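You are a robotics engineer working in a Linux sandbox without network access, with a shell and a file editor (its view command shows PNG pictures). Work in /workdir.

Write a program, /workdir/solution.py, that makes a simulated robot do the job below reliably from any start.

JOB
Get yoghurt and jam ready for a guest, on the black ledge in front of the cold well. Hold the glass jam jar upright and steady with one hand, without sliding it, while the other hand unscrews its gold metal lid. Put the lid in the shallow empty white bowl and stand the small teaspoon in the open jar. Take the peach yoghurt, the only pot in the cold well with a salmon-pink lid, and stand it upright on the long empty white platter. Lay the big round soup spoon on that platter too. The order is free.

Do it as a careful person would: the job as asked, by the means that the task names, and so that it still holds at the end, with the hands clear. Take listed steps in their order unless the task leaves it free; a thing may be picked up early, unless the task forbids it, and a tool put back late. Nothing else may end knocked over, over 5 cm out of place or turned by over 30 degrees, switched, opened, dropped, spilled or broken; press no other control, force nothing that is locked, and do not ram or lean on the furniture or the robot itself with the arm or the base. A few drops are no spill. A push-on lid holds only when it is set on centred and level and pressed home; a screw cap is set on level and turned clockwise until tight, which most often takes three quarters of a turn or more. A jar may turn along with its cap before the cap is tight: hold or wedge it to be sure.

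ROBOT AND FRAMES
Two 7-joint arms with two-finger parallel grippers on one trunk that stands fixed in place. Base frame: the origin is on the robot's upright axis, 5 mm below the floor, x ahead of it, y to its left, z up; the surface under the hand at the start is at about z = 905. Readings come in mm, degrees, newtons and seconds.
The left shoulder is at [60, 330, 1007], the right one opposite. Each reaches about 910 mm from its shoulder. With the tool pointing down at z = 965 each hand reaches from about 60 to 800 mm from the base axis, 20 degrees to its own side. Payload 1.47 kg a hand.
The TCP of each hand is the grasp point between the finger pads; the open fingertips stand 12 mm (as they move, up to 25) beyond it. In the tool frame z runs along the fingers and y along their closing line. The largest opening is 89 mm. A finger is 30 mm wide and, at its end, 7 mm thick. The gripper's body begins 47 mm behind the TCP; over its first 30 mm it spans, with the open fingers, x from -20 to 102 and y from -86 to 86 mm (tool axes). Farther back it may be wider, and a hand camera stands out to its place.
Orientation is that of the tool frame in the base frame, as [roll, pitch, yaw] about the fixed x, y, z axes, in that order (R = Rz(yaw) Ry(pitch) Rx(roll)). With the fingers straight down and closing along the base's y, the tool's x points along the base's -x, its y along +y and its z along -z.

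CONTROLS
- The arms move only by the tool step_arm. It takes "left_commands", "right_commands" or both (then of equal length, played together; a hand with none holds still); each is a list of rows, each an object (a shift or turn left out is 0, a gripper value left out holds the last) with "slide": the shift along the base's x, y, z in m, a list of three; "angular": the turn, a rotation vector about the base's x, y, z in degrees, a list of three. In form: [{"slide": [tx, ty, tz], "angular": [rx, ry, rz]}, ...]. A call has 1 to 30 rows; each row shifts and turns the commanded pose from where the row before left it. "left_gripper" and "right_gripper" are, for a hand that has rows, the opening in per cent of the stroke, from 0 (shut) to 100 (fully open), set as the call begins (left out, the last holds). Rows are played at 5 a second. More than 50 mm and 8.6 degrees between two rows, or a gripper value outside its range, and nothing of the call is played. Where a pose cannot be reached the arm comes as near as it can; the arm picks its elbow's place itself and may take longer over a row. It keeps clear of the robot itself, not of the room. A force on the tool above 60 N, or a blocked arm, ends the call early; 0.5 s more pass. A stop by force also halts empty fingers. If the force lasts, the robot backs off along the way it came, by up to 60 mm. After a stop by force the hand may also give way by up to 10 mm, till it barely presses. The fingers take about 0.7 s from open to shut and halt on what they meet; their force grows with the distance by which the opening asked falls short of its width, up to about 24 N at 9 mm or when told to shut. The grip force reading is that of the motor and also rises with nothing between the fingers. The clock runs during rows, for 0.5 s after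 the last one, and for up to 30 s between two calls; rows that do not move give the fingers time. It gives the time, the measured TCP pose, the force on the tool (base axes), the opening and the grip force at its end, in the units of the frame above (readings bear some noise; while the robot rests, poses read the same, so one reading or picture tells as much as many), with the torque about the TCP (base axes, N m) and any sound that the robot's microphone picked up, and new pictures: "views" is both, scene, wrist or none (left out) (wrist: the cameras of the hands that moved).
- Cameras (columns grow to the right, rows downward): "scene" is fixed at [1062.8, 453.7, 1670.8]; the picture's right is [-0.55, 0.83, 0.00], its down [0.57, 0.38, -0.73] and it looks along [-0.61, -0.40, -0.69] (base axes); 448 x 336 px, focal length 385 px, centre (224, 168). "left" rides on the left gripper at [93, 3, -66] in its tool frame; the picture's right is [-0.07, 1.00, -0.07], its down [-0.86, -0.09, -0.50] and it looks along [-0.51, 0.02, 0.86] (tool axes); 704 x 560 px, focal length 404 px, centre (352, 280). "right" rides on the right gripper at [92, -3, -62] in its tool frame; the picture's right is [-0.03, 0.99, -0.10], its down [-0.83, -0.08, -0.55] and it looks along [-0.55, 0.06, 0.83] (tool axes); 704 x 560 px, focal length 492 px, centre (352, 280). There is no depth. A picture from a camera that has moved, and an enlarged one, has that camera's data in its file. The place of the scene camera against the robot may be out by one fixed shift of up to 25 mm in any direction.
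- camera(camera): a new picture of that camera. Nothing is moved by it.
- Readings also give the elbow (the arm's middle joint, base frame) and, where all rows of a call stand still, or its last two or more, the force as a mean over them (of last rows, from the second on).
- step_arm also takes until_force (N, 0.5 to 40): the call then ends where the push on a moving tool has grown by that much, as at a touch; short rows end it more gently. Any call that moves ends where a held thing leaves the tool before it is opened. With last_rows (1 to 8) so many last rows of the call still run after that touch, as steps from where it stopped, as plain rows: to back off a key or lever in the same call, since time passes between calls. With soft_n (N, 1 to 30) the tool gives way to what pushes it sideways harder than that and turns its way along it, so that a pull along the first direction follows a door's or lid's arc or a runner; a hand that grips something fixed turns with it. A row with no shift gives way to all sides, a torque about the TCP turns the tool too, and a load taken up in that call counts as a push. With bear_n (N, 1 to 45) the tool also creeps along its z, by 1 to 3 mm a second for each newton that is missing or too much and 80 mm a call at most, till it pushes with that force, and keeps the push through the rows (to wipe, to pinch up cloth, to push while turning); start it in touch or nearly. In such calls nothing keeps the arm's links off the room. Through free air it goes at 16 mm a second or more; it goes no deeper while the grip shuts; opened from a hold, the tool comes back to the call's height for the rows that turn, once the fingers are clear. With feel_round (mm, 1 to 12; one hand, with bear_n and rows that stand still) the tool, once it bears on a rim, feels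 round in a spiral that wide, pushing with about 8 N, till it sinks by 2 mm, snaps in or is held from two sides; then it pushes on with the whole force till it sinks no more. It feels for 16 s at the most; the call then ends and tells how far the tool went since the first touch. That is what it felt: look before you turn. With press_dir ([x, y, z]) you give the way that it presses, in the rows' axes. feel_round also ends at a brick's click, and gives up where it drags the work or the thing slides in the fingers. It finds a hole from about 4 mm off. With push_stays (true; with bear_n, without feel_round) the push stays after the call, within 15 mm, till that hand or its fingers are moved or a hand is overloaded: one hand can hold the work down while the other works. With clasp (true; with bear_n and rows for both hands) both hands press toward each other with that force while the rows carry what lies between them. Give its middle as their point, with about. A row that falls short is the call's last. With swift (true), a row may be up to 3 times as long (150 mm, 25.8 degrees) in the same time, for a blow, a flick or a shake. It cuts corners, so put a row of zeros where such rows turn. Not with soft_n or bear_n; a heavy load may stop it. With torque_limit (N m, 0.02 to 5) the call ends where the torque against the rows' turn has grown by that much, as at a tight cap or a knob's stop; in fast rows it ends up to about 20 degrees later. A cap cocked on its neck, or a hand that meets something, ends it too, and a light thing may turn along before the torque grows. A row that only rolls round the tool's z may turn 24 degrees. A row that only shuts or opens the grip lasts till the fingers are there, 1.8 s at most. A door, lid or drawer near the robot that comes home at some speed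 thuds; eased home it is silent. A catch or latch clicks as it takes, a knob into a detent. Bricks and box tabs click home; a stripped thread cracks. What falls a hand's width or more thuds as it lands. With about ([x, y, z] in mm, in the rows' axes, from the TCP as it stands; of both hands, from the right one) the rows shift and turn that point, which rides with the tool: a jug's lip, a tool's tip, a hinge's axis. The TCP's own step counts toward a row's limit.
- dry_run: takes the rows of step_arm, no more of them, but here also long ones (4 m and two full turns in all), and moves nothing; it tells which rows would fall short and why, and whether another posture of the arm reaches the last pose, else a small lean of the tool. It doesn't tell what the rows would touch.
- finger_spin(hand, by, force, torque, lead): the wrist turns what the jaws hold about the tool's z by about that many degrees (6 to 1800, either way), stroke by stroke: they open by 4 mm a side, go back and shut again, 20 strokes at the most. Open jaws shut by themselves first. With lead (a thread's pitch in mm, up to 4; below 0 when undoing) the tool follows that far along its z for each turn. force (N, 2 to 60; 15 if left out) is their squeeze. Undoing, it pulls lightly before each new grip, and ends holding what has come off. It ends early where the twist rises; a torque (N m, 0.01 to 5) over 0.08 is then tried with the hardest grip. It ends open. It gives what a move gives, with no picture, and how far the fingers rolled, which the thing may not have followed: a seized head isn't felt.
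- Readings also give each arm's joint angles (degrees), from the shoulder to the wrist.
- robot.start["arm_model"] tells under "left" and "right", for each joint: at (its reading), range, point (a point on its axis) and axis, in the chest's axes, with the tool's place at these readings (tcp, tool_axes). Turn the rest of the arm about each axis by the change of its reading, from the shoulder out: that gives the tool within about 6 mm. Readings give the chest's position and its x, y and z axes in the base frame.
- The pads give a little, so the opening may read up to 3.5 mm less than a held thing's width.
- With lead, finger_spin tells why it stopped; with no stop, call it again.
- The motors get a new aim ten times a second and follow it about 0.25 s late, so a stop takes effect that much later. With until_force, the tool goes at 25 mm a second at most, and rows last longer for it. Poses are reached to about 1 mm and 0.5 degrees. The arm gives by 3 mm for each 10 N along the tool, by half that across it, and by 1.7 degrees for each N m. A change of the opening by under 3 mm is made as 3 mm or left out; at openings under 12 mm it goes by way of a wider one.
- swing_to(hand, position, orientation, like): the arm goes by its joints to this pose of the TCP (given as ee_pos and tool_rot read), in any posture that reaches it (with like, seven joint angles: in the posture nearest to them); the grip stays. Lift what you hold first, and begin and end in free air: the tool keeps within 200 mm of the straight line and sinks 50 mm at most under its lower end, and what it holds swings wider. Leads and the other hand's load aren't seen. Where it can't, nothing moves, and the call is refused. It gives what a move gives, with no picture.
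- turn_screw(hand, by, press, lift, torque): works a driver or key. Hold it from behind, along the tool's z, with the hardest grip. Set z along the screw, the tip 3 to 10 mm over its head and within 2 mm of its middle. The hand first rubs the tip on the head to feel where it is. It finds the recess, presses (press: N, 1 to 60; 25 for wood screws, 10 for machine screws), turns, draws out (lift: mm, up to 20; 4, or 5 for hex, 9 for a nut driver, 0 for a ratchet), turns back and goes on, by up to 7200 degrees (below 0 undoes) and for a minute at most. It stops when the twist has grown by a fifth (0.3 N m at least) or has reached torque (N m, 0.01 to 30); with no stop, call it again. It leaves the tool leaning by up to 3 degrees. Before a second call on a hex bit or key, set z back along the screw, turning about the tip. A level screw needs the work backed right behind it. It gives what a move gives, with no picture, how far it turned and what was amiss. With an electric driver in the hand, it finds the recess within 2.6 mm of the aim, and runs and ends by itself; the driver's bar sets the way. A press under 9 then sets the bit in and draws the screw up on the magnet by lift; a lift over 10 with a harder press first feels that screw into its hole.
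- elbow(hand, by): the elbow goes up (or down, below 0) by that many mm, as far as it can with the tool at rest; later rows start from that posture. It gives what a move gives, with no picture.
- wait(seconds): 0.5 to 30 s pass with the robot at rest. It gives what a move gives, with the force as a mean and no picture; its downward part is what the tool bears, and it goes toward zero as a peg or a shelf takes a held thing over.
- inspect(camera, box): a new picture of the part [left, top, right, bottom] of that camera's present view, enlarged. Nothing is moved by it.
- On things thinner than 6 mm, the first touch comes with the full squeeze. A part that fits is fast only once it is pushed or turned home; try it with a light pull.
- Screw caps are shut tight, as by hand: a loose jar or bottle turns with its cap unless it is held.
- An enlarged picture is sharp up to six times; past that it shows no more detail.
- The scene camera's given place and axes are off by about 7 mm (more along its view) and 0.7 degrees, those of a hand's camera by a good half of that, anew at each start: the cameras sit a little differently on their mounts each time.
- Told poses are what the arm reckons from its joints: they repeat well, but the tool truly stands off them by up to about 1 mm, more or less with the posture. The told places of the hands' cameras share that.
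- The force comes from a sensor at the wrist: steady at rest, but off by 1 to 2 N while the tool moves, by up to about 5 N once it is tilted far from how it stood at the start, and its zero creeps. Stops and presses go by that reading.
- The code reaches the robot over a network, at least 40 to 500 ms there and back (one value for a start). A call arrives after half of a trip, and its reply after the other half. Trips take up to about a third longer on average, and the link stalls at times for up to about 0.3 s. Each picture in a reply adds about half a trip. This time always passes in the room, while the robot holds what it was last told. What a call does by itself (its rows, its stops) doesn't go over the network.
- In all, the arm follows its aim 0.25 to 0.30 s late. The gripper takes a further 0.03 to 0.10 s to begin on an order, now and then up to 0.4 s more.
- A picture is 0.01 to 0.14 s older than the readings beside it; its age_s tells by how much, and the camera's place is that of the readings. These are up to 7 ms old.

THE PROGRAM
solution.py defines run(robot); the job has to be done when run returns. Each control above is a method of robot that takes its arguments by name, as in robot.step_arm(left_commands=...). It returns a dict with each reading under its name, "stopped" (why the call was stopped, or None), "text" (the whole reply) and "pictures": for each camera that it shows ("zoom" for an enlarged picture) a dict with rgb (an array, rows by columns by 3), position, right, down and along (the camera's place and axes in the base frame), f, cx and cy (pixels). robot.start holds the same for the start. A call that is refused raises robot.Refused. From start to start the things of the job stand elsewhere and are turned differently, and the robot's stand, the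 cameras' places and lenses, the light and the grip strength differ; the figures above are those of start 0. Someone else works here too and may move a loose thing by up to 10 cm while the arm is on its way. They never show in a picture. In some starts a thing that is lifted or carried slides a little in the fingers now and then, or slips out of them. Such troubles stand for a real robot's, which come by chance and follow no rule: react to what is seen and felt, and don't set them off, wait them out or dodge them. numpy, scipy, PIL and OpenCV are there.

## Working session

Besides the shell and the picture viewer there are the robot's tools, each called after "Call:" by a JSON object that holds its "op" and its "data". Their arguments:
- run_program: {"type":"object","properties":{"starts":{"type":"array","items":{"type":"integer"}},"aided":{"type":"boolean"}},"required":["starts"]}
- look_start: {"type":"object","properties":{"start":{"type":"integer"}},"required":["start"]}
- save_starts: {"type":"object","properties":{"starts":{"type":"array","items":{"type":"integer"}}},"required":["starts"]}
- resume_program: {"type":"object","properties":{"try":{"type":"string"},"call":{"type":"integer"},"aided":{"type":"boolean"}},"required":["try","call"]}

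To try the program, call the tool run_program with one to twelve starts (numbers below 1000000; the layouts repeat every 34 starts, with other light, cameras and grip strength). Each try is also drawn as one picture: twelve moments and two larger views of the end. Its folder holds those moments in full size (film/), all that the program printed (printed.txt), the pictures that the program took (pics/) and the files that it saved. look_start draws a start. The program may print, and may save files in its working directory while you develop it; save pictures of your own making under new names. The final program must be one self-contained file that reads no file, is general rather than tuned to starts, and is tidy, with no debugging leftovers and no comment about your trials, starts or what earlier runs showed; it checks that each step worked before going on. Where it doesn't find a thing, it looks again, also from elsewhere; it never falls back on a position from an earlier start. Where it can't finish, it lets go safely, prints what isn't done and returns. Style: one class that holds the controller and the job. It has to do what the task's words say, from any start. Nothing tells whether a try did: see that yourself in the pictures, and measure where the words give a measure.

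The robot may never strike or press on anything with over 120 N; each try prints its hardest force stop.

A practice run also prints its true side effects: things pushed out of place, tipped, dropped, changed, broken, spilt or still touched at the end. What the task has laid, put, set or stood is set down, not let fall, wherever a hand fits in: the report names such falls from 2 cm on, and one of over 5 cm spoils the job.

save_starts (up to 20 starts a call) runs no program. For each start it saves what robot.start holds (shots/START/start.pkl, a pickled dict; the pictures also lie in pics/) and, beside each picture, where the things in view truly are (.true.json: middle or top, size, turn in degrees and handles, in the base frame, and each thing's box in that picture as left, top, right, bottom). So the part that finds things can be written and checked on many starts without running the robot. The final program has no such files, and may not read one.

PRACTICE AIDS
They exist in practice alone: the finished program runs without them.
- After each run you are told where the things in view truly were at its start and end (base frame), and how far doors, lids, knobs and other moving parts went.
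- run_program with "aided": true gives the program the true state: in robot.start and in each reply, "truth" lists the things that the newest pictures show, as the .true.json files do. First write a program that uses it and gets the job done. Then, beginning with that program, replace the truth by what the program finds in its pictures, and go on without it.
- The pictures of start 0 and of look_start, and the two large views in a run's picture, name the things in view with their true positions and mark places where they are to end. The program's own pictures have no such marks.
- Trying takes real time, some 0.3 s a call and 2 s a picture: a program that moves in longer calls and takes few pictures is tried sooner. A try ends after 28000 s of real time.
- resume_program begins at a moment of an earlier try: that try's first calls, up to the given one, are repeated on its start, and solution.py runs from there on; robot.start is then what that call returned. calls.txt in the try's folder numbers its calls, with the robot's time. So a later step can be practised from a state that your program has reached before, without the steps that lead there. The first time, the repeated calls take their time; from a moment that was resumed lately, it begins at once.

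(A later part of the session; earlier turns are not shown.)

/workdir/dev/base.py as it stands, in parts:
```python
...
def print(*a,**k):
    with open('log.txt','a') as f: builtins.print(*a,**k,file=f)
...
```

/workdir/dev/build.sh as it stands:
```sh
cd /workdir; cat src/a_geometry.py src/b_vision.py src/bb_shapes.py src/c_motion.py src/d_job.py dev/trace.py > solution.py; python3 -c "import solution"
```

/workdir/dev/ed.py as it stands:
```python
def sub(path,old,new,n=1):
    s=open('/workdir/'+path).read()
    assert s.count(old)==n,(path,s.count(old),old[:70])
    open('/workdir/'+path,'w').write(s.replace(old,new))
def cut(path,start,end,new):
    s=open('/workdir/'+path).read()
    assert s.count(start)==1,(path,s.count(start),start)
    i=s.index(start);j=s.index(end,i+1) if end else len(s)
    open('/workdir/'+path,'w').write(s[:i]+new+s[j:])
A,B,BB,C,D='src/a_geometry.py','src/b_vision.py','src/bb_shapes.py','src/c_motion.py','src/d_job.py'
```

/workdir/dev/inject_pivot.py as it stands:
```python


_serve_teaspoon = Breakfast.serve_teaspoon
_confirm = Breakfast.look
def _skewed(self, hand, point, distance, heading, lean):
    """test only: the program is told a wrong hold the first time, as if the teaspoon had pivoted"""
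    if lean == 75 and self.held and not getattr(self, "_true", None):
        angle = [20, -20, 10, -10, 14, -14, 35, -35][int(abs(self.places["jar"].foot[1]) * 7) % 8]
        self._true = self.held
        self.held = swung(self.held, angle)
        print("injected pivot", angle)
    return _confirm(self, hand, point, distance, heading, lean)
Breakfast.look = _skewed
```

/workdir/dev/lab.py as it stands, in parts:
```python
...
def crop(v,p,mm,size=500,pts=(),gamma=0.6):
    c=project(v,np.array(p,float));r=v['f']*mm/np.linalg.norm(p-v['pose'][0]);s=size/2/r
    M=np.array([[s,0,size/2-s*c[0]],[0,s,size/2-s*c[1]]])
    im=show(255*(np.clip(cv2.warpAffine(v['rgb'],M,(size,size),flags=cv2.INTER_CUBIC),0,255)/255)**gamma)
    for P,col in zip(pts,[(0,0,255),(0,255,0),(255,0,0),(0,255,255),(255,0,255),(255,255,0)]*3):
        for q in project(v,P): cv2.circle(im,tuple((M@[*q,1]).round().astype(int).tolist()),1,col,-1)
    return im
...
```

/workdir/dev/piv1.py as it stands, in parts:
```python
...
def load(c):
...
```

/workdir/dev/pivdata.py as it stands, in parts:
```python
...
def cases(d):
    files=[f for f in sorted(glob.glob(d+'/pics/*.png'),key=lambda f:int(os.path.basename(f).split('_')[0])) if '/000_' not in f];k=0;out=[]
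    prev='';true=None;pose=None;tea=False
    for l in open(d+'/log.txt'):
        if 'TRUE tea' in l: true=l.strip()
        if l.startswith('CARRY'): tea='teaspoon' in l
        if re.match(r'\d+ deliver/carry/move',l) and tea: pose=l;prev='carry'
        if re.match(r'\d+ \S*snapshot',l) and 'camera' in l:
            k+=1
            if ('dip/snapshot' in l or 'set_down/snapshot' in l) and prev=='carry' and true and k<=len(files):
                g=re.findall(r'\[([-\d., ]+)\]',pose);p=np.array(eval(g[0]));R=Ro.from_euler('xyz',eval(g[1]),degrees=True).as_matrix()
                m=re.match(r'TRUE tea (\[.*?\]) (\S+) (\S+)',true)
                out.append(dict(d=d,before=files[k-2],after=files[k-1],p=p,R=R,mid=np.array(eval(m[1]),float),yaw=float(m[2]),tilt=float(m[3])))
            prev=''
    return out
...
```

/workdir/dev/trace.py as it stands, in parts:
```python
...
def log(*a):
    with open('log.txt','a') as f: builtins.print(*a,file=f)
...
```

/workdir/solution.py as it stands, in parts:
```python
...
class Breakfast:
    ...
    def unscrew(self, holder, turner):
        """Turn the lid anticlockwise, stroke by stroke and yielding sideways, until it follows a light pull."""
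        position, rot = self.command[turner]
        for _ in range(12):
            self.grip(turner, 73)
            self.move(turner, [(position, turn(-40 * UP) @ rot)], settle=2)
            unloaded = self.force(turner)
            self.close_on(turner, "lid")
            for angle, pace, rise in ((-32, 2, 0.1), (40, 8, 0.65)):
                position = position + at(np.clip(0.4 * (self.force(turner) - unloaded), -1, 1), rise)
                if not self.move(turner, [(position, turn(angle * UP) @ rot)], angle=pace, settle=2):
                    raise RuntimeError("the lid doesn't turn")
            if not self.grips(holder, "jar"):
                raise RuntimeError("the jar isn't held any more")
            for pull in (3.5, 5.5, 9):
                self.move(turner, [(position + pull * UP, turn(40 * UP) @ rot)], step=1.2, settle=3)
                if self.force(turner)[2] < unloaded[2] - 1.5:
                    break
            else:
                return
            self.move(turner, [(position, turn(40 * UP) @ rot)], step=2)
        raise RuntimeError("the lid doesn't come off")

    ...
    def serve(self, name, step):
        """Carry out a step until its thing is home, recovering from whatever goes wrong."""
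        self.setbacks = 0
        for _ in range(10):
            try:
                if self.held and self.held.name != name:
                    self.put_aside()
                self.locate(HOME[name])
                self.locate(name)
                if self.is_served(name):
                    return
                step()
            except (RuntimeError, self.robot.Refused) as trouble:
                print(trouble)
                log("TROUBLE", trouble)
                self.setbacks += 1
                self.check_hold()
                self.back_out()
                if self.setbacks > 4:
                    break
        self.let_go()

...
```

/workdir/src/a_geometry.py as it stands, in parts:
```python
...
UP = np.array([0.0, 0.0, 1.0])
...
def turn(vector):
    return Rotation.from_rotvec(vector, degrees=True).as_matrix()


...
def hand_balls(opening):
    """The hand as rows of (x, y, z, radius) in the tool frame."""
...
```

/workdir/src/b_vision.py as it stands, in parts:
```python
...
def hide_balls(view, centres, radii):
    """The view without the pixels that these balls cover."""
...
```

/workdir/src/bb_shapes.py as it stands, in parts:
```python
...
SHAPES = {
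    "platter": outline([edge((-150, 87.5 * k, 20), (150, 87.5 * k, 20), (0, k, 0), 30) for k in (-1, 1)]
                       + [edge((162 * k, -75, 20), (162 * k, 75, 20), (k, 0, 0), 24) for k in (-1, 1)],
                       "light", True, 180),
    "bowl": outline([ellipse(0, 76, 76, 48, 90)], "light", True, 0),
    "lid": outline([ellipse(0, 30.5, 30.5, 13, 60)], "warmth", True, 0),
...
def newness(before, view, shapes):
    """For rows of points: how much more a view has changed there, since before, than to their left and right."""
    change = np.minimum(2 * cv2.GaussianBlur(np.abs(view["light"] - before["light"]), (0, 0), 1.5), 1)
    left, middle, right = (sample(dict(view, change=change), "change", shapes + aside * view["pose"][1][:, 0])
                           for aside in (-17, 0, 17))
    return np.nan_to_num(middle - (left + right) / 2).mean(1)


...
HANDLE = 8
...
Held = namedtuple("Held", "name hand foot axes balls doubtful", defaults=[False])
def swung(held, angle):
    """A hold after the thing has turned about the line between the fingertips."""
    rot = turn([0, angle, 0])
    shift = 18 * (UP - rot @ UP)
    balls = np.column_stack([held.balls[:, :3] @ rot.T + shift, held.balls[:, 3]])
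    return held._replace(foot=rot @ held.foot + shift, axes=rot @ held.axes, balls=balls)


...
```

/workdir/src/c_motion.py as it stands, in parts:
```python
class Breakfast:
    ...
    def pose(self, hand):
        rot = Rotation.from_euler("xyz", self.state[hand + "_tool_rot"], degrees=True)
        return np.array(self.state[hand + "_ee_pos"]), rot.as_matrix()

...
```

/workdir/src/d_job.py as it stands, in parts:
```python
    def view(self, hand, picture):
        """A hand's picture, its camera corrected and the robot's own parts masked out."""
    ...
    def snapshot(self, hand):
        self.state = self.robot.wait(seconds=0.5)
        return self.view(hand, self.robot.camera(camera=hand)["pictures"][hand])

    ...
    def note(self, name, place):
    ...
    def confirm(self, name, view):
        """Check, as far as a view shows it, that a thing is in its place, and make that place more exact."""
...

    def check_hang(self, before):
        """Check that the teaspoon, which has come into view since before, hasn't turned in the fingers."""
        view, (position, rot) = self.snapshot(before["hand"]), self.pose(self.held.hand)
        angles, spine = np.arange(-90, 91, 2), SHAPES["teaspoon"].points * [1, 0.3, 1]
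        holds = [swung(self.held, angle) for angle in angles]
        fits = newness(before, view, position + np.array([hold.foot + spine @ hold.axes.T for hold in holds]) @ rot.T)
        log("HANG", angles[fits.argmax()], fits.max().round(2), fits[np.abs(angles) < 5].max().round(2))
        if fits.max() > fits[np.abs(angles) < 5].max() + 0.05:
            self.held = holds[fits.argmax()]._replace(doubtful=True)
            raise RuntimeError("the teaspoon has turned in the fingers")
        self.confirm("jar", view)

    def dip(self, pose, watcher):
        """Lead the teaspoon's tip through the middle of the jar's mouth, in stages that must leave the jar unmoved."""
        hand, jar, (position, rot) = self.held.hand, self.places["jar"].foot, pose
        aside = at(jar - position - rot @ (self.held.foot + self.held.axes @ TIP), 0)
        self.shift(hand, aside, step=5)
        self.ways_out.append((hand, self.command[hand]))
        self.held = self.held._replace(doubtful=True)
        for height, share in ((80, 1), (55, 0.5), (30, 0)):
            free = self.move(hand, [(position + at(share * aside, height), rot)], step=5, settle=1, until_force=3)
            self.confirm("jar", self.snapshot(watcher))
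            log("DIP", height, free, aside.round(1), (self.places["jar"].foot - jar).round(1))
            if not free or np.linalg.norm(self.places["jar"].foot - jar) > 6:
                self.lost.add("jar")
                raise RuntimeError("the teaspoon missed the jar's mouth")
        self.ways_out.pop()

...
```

```bash
cd /workdir && for s in 227 228 229 218 109 129 131 133 135 174; do echo == $s; awk '/TRUE tea/{t=$0} /^HANG/{print NR": "$0, substr(t,12,34)} /^TROUBLE/{if($0!~/not to be seen/)print NR": "$0} /^CONFIRM teaspoon/{c=$0} /teaspoon isn/{print "    "c}' runs/048_start$s/log.txt | cut -c1-120; done
```

```text
== 227
496: TROUBLE the teaspoon isn't where it was
    CONFIRM teaspoon [ 0.1  0.2 -0. ] -0.2 0.46 seen 0.34
568: HANG 64 0.05 0.0 tea [382, 216, 1093] -162.0 77 [10
569: TROUBLE the teaspoon has turned in the fingers
573: TROUBLE there is no place to put the teaspoon down
574: TROUBLE there is no place to put the teaspoon down
575: TROUBLE there is no place to put the teaspoon down
== 228
122: TROUBLE the soup spoon didn't get to the platter
397: TROUBLE the teaspoon isn't where it was
    CONFIRM teaspoon [-1.  -4.4  0. ] -1.5 0.19 seen 0.32
462: HANG -18 0.21 0.0 tea [418, -124, 1098] -99.0 60 [10
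463: TROUBLE the teaspoon has turned in the fingers
546: HANG -22 0.07 0.0 tea [429, -125, 1094] 151.0 80 [10
547: TROUBLE the teaspoon has turned in the fingers
618: HANG -26 0.1 0.0 tea [408, -133, 1093] 54.0 81 [102
619: TROUBLE the teaspoon has turned in the fingers
686: HANG 56 0.27 0.0 tea [439, -123, 1098] -169.0 77 [1
687: TROUBLE the teaspoon has turned in the fingers
== 229
401: TROUBLE the teaspoon isn't where it was
    CONFIRM teaspoon [-0.3 -1.1 -0. ] 0.5 0.36 seen 0.32
527: TROUBLE the teaspoon isn't where it was
    CONFIRM teaspoon [-1.6 -0.1 -0. ] 1.1 0.19 seen 0.48
596: HANG -24 0.13 0.0 tea [490, -278, 1098] 130.0 97 [10
597: TROUBLE the teaspoon has turned in the fingers
626: TROUBLE the teaspoon isn't where it was
    CONFIRM teaspoon [ 4.4 -2.3 -0. ] -4.7 0.4 seen 0.74
698: HANG -30 0.03 0.0 tea [491, -285, 1096] 78.0 96 [102
== 218
486: TROUBLE the teaspoon isn't where it was
    CONFIRM teaspoon [-0.4 -0.2 -0. ] -0.9 0.5 seen 0.41
== 109
392: TROUBLE the teaspoon isn't where it was
    CONFIRM teaspoon [ 0.5 -0.4 -0. ] 0.3 0.51 seen 0.4
511: HANG 68 0.04 0.0 tea [529, 200, 1091] -120.0 77 [10
== 129
387: TROUBLE the teaspoon isn't where it was
    CONFIRM teaspoon [-0.9 -0.4 -0. ] -0.8 0.52 seen 0.3
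403: TROUBLE strayed right
487: HANG -14 0.18 0.0 tea [511, 155, 1097] -162.0 63 [10
488: TROUBLE the teaspoon has turned in the fingers
535: TROUBLE the teaspoon isn't where it was
    CONFIRM teaspoon [-0.  -0.5 -0. ] 0.0 0.52 seen 0.3
604: HANG 70 0.03 0.0 tea [502, 151, 1094] 52.0 82 [1024
669: TROUBLE strayed left
673: TROUBLE strayed left
== 131
221: TROUBLE park failed left
222: TROUBLE park failed left
414: HANG -34 0.32 0.0 tea [326, 100, 1117] 168.0 42 [106
415: TROUBLE the teaspoon has turned in the fingers
477: HANG 64 0.27 0.0 tea [352, 97, 1103] 176.0 77 [1033
478: TROUBLE the teaspoon has turned in the fingers
501: TROUBLE the teaspoon wasn't set down
562: HANG -40 0.05 0.0 tea [342, 98, 1104] -81.0 97 [1034
563: TROUBLE the teaspoon has turned in the fingers
589: TROUBLE the teaspoon isn't where it was
    CONFIRM teaspoon [-2.1 -0.9 -0. ] -0.8 0.5 seen 0.53
685: TROUBLE the teaspoon isn't where it was
    CONFIRM teaspoon [-0.  1. -0.] 3.4 0.38 seen 0.32
744: HANG 70 0.03 0.0 tea [347, 100, 1104] -41.0 98 [103
== 133
210: TROUBLE park failed left
211: TROUBLE park failed left
212: TROUBLE park failed left
400: HANG 46 0.21 0.0 tea [344, 87, 1096] 180.0 87 [1026
401: TROUBLE the teaspoon has turned in the fingers
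466: HANG 70 0.18 0.0 tea [342, 89, 1099] 178.0 78 [1029
467: TROUBLE the teaspoon has turned in the fingers
493: TROUBLE the teaspoon isn't where it was
    CONFIRM teaspoon [ 1.3  0.7 -0. ] -0.6 0.43 seen 1.0
563: HANG 14 0.05 0.0 tea [327, 78, 1098] 101.0 81 [1028
564: TROUBLE the teaspoon has turned in the fingers
702: HANG 88 0.13 0.0 tea [333, 91, 1098] -167.0 80 [102
703: TROUBLE the teaspoon has turned in the fingers
== 135
106: TROUBLE the soup spoon isn't where it was
520: HANG -36 0.28 0.0 tea [359, 101, 1093] 42.0 77 [1024
521: TROUBLE the teaspoon has turned in the fingers
546: TROUBLE the teaspoon isn't where it was
    CONFIRM teaspoon [ 2.3  2.1 -0. ] -0.6 0.37 seen 0.65
== 174
368: HANG 62 0.04 0.0 tea [507, -103, 1094] -46.0 63 [10
```

```bash
cd /workdir && f=runs/048_start135/log.txt; awk 'NR>=520 && NR<=640' $f | grep -vE "dry_run|camera|travel/|INHAND" | cut -c1-170 | head -60; echo; grep -n "TRUE jar" runs/048_start131/log.txt | cut -c1-80 | tail
```

```text
HANG -36 0.28 0.0
TROUBLE the teaspoon has turned in the fingers
CARRY teaspoon left 3 [451.  48. 915.] -132 top 242
331 put_aside/carry/move l 2  t 562.0 [367.2, 107.9, 1139.7] [170, -89, -130] F [-0.3, -0.6, 1.6] w 8.4 27.1 q [5, 13, -3, 104, 62, 131, -128]   
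332 put_aside/carry/move l 22  t 567.2 [449.6, 47.3, 983.7] [-180, -48, -132] F [-0.5, -0.8, 1.3] w 8.4 28.3 q [16, 15, 0, 104, 42, 88, -128]   
      TRUE jar [509, 107, 932] -65.0 91 [881.0, 984.0] 
      TRUE tea [464, 63, 942] 47.0 36 [895.0, 988.0] [[454.0, 52.0, 953.0]]
333 set_down/feel_down/move l 1  t 568.1 [449.5, 47.3, 983.8] [-180, -48, -132] F [-0.3, -0.9, 1.3] w 8.4 27.6 q [16, 15, 0, 104, 42, 88, -128]   
334 set_down/feel_down/move l 10 {'until_force': 3} t 570.6 [448.9, 46.7, 952.7] [-180, -48, -132] F [-0.6, -1.0, 2.4] w 8.0 27.9 q [16, 16, 0, 106, 42, 84, -130]  stoppe
      TRUE tea [467, 66, 923] 48.0 16 [896.0, 949.0] [[454.0, 52.0, 928.0]]
FELT ledge 37.3
335 put_aside/set_down/grip l 1 {'left_gripper': 31.910112359550563} t 571.7 [448.9, 46.8, 952.7] [-180, -48, -132] F [-0.4, -0.7, 1.6] w 28.0 0.0 q [17, 16, 0, 106, 42, 
      TRUE tea [458, 87, 906] 16.0 5 [896.0, 917.0] [[439.0, 81.0, 905.0]]
NOTE teaspoon [473.5  74.  934.6] 48.1 0.992 0.57
336 set_down/back_out/move l 8  t 574.1 [488.1, 90.6, 1006.3] [-180, -48, -132] F [-0.3, -0.9, 1.5] w 28.0 0.1 q [12, 19, -2, 94, 40, 96, -128]   
337 put_aside/set_down/snapshot r 0 {'seconds': 0.5} t 575.3 [269.9, -559.8, 1177.0] [-180, -10, -45] F [0.4, -0.6, 0.0] w 88.4 0.0 q [-48, -36, 0, 117, 1, 90, -3]   
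CONFIRM teaspoon [ 2.3  2.1 -0. ] -0.6 0.37 seen 0.65
TROUBLE the teaspoon isn't where it was
342 _skewed/look/snapshot r 0 {'seconds': 0.5} t 581.4 [269.8, -559.9, 1177.0] [-180, -10, -45] F [0.6, 0.0, 0.1] w 88.4 0.0 q [-48, -36, 0, 117, 1, 90, -3]   
347 _skewed/look/snapshot r 0 {'seconds': 0.5} t 588.2 [269.8, -559.9, 1177.0] [-180, -10, -45] F [0.8, -0.5, 0.3] w 88.4 0.0 q [-48, -36, 0, 117, 1, 90, -3]   
356 _skewed/look/snapshot r 0 {'seconds': 0.5} t 600.8 [269.9, -559.9, 1177.0] [-180, -10, -45] F [0.3, -0.4, 0.3] w 88.4 0.1 q [-48, -36, 0, 117, 1, 90, -3]   
FIND teaspoon 3 [([487.0, 88.0, 897.0], 9, 0.53), ([436.0, 82.0, 897.0], 30, 0.49), ([619.0, 18.0, 897.0], 262, 0.43), ([459.0, 100.0, 902.0], 28, 0.51), ([495.0, 92.0, 9
365 _skewed/look/snapshot r 0 {'seconds': 0.5} t 612.8 [269.9, -559.9, 1177.0] [-180, -10, -45] F [0.7, -0.1, 0.4] w 88.4 0.0 q [-48, -36, 0, 117, 1, 90, -3]   
369 _skewed/look/snapshot r 0 {'seconds': 0.5} t 618.2 [270.0, -559.8, 1177.0] [-180, -10, -45] F [0.2, -1.0, 0.1] w 88.4 0.0 q [-48, -36, 0, 117, 1, 90, -3]   
374 _skewed/look/snapshot r 0 {'seconds': 0.5} t 624.6 [270.0, -559.8, 1177.0] [-180, -10, -45] F [0.3, -0.6, 0.2] w 88.4 0.1 q [-48, -36, 0, 117, 1, 90, -3]   
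379 _skewed/look/snapshot r 0 {'seconds': 0.5} t 630.8 [269.9, -559.9, 1177.0] [-180, -10, -45] F [0.7, -0.5, 0.3] w 88.4 0.1 q [-48, -36, 0, 117, 1, 90, -3]   
383 sweep/park/grip l 1 {'left_gripper': 100.0} t 636.2 [270.9, 559.7, 1176.8] [-180, -10, 45] F [-0.1, -0.2, -0.1] w 88.8 0.2 q [-50, -36, 1, 117, 1, 90, -4]   
388 _skewed/look/snapshot r 0 {'seconds': 0.5} t 644.3 [501.3, -86.5, 1196.1] [180, -9, 3] F [0.2, -0.7, 0.5] w 88.4 0.0 q [20, 3, 12, 77, -5, 92, 28]   
392 _skewed/look/snapshot r 0 {'seconds': 0.5} t 649.8 [683.3, -210.4, 1116.0] [-180, -28, 34] F [0.2, -0.1, 0.4] w 88.4 0.0 q [3, 11, 5, 88, 14, 55, -32]   
397 _skewed/look/snapshot r 0 {'seconds': 0.5} t 656.4 [601.0, -294.3, 1083.7] [180, -47, -9] F [0.2, -0.9, 0.7] w 88.4 0.1 q [-1, -14, 5, 133, -30, 17, 38]   
403 _skewed/look/snapshot r 0 {'seconds': 0.5} t 664.5 [368.1, -444.1, 1166.5] [180, -46, 63] F [0.2, -0.5, 0.4] w 88.4 0.1 q [-43, -23, -7, 116, 40, 104, -108]   
408 _skewed/look/snapshot r 0 {'seconds': 0.5} t 671.2 [449.1, -512.1, 1199.2] [-180, -22, -33] F [0.6, -0.2, 0.5] w 88.4 0.1 q [-24, -23, 1, 109, -3, 73, 10]   
FIND teaspoon 9 [([481.0, 618.0, 899.0], 3, 0.48), ([448.0, 384.0, 901.0], 273, 0.51), ([481.0, 618.0, 903.0], 4, 0.52), ([440.0, 384.0, 902.0], 283, 0.46)]
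TROUBLE the teaspoon is not to be seen
415 _skewed/look/snapshot r 0 {'seconds': 0.5} t 684.5 [270.1, -560.1, 1177.2] [180, -10, -45] F [0.2, -0.6, 0.3] w 88.4 0.0 q [-50, -36, 1, 117, 1, 89, -4]   
420 _skewed/look/snapshot r 0 {'seconds': 0.5} t 690.6 [270.2, -560.0, 1177.2] [180, -10, -45] F [0.4, -0.5, 0.3] w 88.4 0.1 q [-50, -36, 1, 117, 1, 89, -4]   
429 _skewed/look/snapshot r 0 {'seconds': 0.5} t 703.0 [270.2, -560.0, 1177.2] [180, -10, -45] F [0.3, -0.3, 0.8] w 88.4 0.0 q [-50, -36, 1, 117, 1, 89, -4]   

1:      TRUE jar [345, 96, 960] 155.0 0 [908.0, 1011.0] 
486:      TRUE jar [343, 50, 960] 150.0 0 [908.0, 1011.0] 
571:      TRUE jar [341, 49, 960] 150.0 0 [908.0, 1011.0] 
```

```bash
cd /workdir && sed -i "s/('dip\/snapshot' in l or/('hang\/snapshot' in l or 'dip\/snapshot' in l or/" dev/pivdata.py && python3 dev/pivdata.py | tail -1 && cd dev && cat > piv3.py <<'E'
from piv1 import *
A=np.arange(-90,91,2)
def sc(c,mask):
    V,_,_=load(c);before,view=V
    if not mask: view=dict(view,free=before['free'])
    axes=turn(c['yaw']*UP)@turn([0,c['tilt'],0])
    if c['tilt']>90: axes=turn((c['yaw']+180)*UP)@turn([0,c['tilt'],0])
    foot=c['mid']-7*axes[:,2]
    h=Held('t','l',c['R'].T@(foot-c['p']),c['R'].T@axes,np.zeros((1,4)))
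    spine=SHAPES['teaspoon'].points*[1,.3,1]
    return newness(before,view,c['p']+np.array([k.foot+spine@k.axes.T for k in (swung(h,a) for a in A)])@c['R'].T)
for c in C:
    r=[]
    for mask in(1,0):
        s=sc(c,mask);k=s.argmax();r+=[A[k],round(s[k],2),'fa',round(s[k]-s[abs(A)<5].max(),2),'det',round(s[k]-s[abs(A)>9].max(),2),'|']
    if '048' in c['d'] or r[3]>0 or r[10]>0: print(c['d'][-12:],c['tilt'],*r)
E
python3 piv3.py
```

```text
104
s/012_start4 80.0 0 0.52 fa 0.0 det 0.08 | -42 0.73 fa 0.11 det 0.0 |
/016_start23 97.0 -20 0.45 fa 0.12 det 0.0 | -56 0.57 fa 0.14 det 0.0 |
/017_start10 80.0 0 0.37 fa 0.0 det 0.04 | -54 0.51 fa 0.08 det 0.0 |
/017_start17 96.0 -6 0.37 fa 0.03 det 0.04 | -6 0.43 fa 0.04 det 0.03 |
/017_start18 78.0 6 0.28 fa 0.02 det 0.06 | 6 0.37 fa 0.02 det 0.04 |
/017_start19 80.0 4 0.15 fa 0.0 det 0.03 | -48 0.18 fa 0.03 det 0.0 |
023_start108 80.0 -6 0.27 fa 0.01 det 0.1 | -6 0.34 fa 0.0 det 0.12 |
025_start114 109.0 28 0.28 fa 0.08 det 0.0 | 30 0.35 fa 0.15 det 0.0 |
030_start131 97.0 -12 0.09 fa 0.14 det 0.0 | -52 0.2 fa 0.2 det 0.0 |
030_start135 95.0 -8 0.41 fa 0.24 det 0.01 | -8 0.44 fa 0.24 det 0.01 |
048_start109 77.0 2 0.13 fa 0.0 det 0.08 | 2 0.3 fa 0.0 det 0.11 |
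048_start129 63.0 0 0.57 fa 0.0 det 0.55 | 0 0.69 fa 0.0 det 0.6 |
048_start129 82.0 0 0.45 fa 0.0 det 0.06 | 0 0.5 fa 0.0 det 0.05 |
048_start131 42.0 2 0.38 fa 0.0 det 0.3 | 2 0.47 fa 0.0 det 0.34 |
048_start131 77.0 0 0.57 fa 0.0 det 0.31 | 0 0.62 fa 0.0 det 0.44 |
048_start131 97.0 -4 0.25 fa 0.0 det 0.05 | -4 0.33 fa 0.0 det 0.06 |
048_start131 98.0 -4 0.19 fa 0.0 det 0.1 | -4 0.24 fa 0.0 det 0.08 |
048_start133 87.0 2 0.45 fa 0.0 det 0.2 | 2 0.38 fa 0.0 det 0.05 |
048_start133 78.0 2 0.5 fa 0.0 det 0.31 | 2 0.53 fa 0.0 det 0.37 |
048_start133 81.0 -4 0.26 fa 0.0 det 0.01 | -26 0.29 fa 0.02 det 0.0 |
048_start133 80.0 2 0.47 fa 0.0 det 0.31 | 2 0.47 fa 0.0 det 0.32 |
048_start135 77.0 0 0.59 fa 0.0 det 0.35 | 0 0.73 fa 0.0 det 0.55 |
048_start174 63.0 -4 0.42 fa 0.0 det 0.14 | -4 0.59 fa 0.0 det 0.0 |
048_start227 77.0 0 0.35 fa 0.0 det 0.28 | 2 0.33 fa 0.0 det 0.24 |
048_start228 60.0 0 0.58 fa 0.0 det 0.48 | 0 0.72 fa 0.0 det 0.56 |
048_start228 80.0 0 0.44 fa 0.0 det 0.36 | 0 0.57 fa 0.0 det 0.43 |
048_start228 81.0 0 0.33 fa 0.0 det 0.1 | 0 0.4 fa 0.0 det 0.12 |
048_start228 77.0 20 0.26 fa 0.12 det 0.0 | 20 0.36 fa 0.13 det 0.0 |
048_start229 97.0 4 0.17 fa 0.0 det 0.07 | 4 0.19 fa 0.0 det 0.01 |
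048_start229 96.0 -6 0.47 fa 0.05 det 0.11 | -6 0.63 fa 0.05 det 0.12 |
```

```bash
cd /workdir/dev && cat > piv4.py <<'E'
from piv1 import *
A=np.arange(-90,91,2);ims=[]
for c in C:
    if not(c['tilt']>90 or ('048_start228' in c['d'] and c['tilt']==77)): continue
    V,_,_=load(c);before,view=V
    axes=turn(c['yaw']*UP)@turn([0,77 if c['d'][-12:-9] in('030','048') else 80,0])
    foot=c['mid']-7*axes[:,2]
    h=Held('t','l',c['R'].T@(foot-c['p']),c['R'].T@axes,np.zeros((1,4)))
    spine=SHAPES['teaspoon'].points*[1,.3,1]
    P=c['p']+np.array([k.foot+spine@k.axes.T for k in (swung(h,a) for a in A)])@c['R'].T
    s=newness(before,view,P);k=s.argmax()
    print(c['d'][-12:],c['tilt'],A[k],s[k].round(2),'fa5',(s[k]-s[abs(A)<5].max()).round(2),'fa7',(s[k]-s[abs(A)<7].max()).round(2))
    ch=np.minimum(2*cv2.GaussianBlur(np.abs(view['light']-before['light']),(0,0),1.5),1)
    v=dict(view,rgb=np.dstack([ch*255]*3)*(0.5+0.5*view['free'][...,None]))
    ims.append(np.vstack([crop(view,c['p']-70*UP,90,170),crop(v,c['p']-70*UP,90,170,[P[45,::4],P[k,::4]],1)]))
cv2.imwrite('/tmp/m.png',np.hstack(ims))
E
python3 piv4.py
```

```text
/016_start23 97.0 0 0.45 fa5 0.0 fa7 0.0
/017_start17 96.0 -2 0.33 fa5 0.0 fa7 0.0
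025_start114 109.0 26 0.25 fa5 0.04 fa7 0.04
030_start131 97.0 -2 0.09 fa5 0.0 fa7 0.0
030_start135 95.0 2 0.4 fa5 0.0 fa7 0.0
048_start131 97.0 -4 0.38 fa5 0.0 fa7 0.0
048_start131 98.0 8 0.16 fa5 0.06 fa7 0.03
048_start228 77.0 20 0.26 fa5 0.12 fa7 0.12
048_start229 97.0 6 0.19 fa5 0.01 fa7 0.0
048_start229 96.0 -2 0.61 fa5 0.0 fa7 0.0
```

View /tmp/m.png

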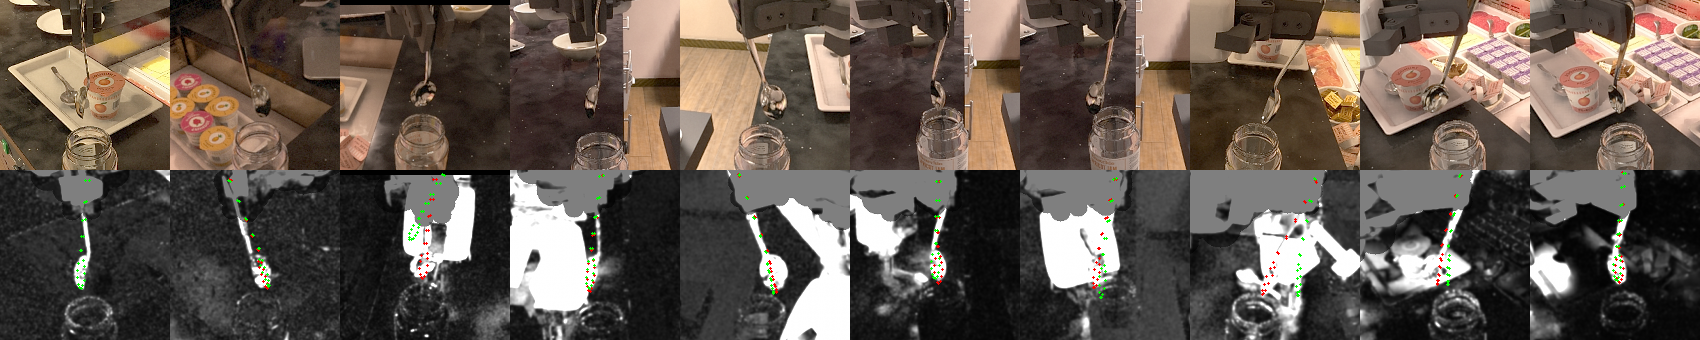

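```bash
cd /workdir && python3 - <<'E'
import sys,re; sys.path.insert(0,'/workdir/dev')
from ed import *
s=open(D).read()
a=s.index('    def check_hang');b=s.index('    def dip(')
s=s[:a]+'''    def check_hang(self, before):
        """Check that the teaspoon, which has come into view since before, hasn't turned in the fingers."""
        view, (position, rot), balls = self.snapshot(before["hand"]), self.pose(self.held.hand), hand_balls(HANDLE)
        clear = hide_balls(dict(view, free=before["free"]), position + balls[:, :3] @ rot.T, balls[:, 3] + 5)
        angles, spine = np.arange(-90, 91, 2), SHAPES["teaspoon"].points * [1, 0.3, 1]
        holds = [swung(self.held, angle) for angle in angles]
        fits = newness(before, clear, position + np.array([hold.foot + spine @ hold.axes.T for hold in holds]) @ rot.T)
        log("HANG", angles[fits.argmax()], fits.max().round(2), fits[np.abs(angles) < 5].max().round(2))
        if fits.max() > max(fits[np.abs(angles) < 5].max() + 0.07, 0.3):
            hold = holds[fits.argmax()]
            self.held = hold._replace(balls=np.vstack([hold.balls, self.held.balls]))
            raise RuntimeError("the teaspoon has turned in the fingers")
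        self.confirm("jar", view)

'''+s[b:]
open(D,'w').write(s)
import glob,numpy as np
R=[]
for f in glob.glob('runs/0[34]*/log.txt'):
    t={};note={}
    for l in open(f):
        m=re.match(r'\s+TRUE (tea|soup) (\[.*?\]) (\S+)',l)
        if m: t[m[1]]=(np.array(eval(m[2]))[:2],float(m[3]))
        m=re.match(r'NOTE (tea|soup)\D+?\[(.*?)\] (\S+)',l)
        if m: note[m[1]]=(np.array(m[2].split(),float)[:2],float(m[3]))
        m=re.match(r'CONFIRM (tea|soup).*\] \S+ (\S+) seen (\S+)',l)
        if m and m[1] in t and m[1] in note and float(m[3])>0.3:
            e=np.linalg.norm(t[m[1]][0]-note[m[1]][0])+abs((t[m[1]][1]-note[m[1]][1]+180)%360-180)
            R.append((m[1],e,float(m[2]),float(m[3])))
for n in('tea','soup'):
    ok=sorted(r[2] for r in R if r[0]==n and r[1]<7);bad=sorted((r[2],round(r[1])) for r in R if r[0]==n and r[1]>=7)
    print(n,len(ok),ok[:22],'\n bad',bad)
E
```

```text
tea 170 [0.36, 0.38, 0.38, 0.39, 0.42, 0.42, 0.46, 0.46, 0.48, 0.48, 0.49, 0.5, 0.5, 0.5, 0.5, 0.51, 0.51, 0.51, 0.52, 0.52, 0.52, 0.53] 
 bad [(0.19, 53), (0.19, 95), (0.27, 87), (0.37, 52), (0.4, 32), (0.43, 29), (0.5, 36), (0.53, 10), (0.59, 9), (0.66, 9), (0.75, 8)]
soup 123 [0.45, 0.47, 0.48, 0.48, 0.52, 0.57, 0.59, 0.59, 0.59, 0.6, 0.61, 0.61, 0.61, 0.63, 0.63, 0.64, 0.64, 0.65, 0.65, 0.66, 0.66, 0.69] 
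 bad [(0.21, 78), (0.28, 91), (0.41, 48), (0.41, 67)]
```

```bash
cd /workdir && python3 - <<'E'
import sys,re; sys.path.insert(0,'/workdir/dev')
from ed import *
sub(D,'''        for _ in range(10):
            try:''','''        for _ in range(12):
            try:''')
sub(D,"if self.setbacks > 4:","if self.setbacks > 4 and not self.held:")
E
sh dev/build.sh; cat dev/inject_pivot.py >> solution.py; python3 -c "import solution"; grep -n "def whim" -A4 src/*.py
```

```text
src/c_motion.py:54:    def whim(self):
src/c_motion.py-55-        """A random bonus for a choice; it grows with the setbacks, so that new attempts go other ways."""
src/c_motion.py-56-        return 12 * max(self.setbacks - 1, 0) * self.random.normal()
src/c_motion.py-57-
src/c_motion.py-58-    def tool_balls(self, hand):
```

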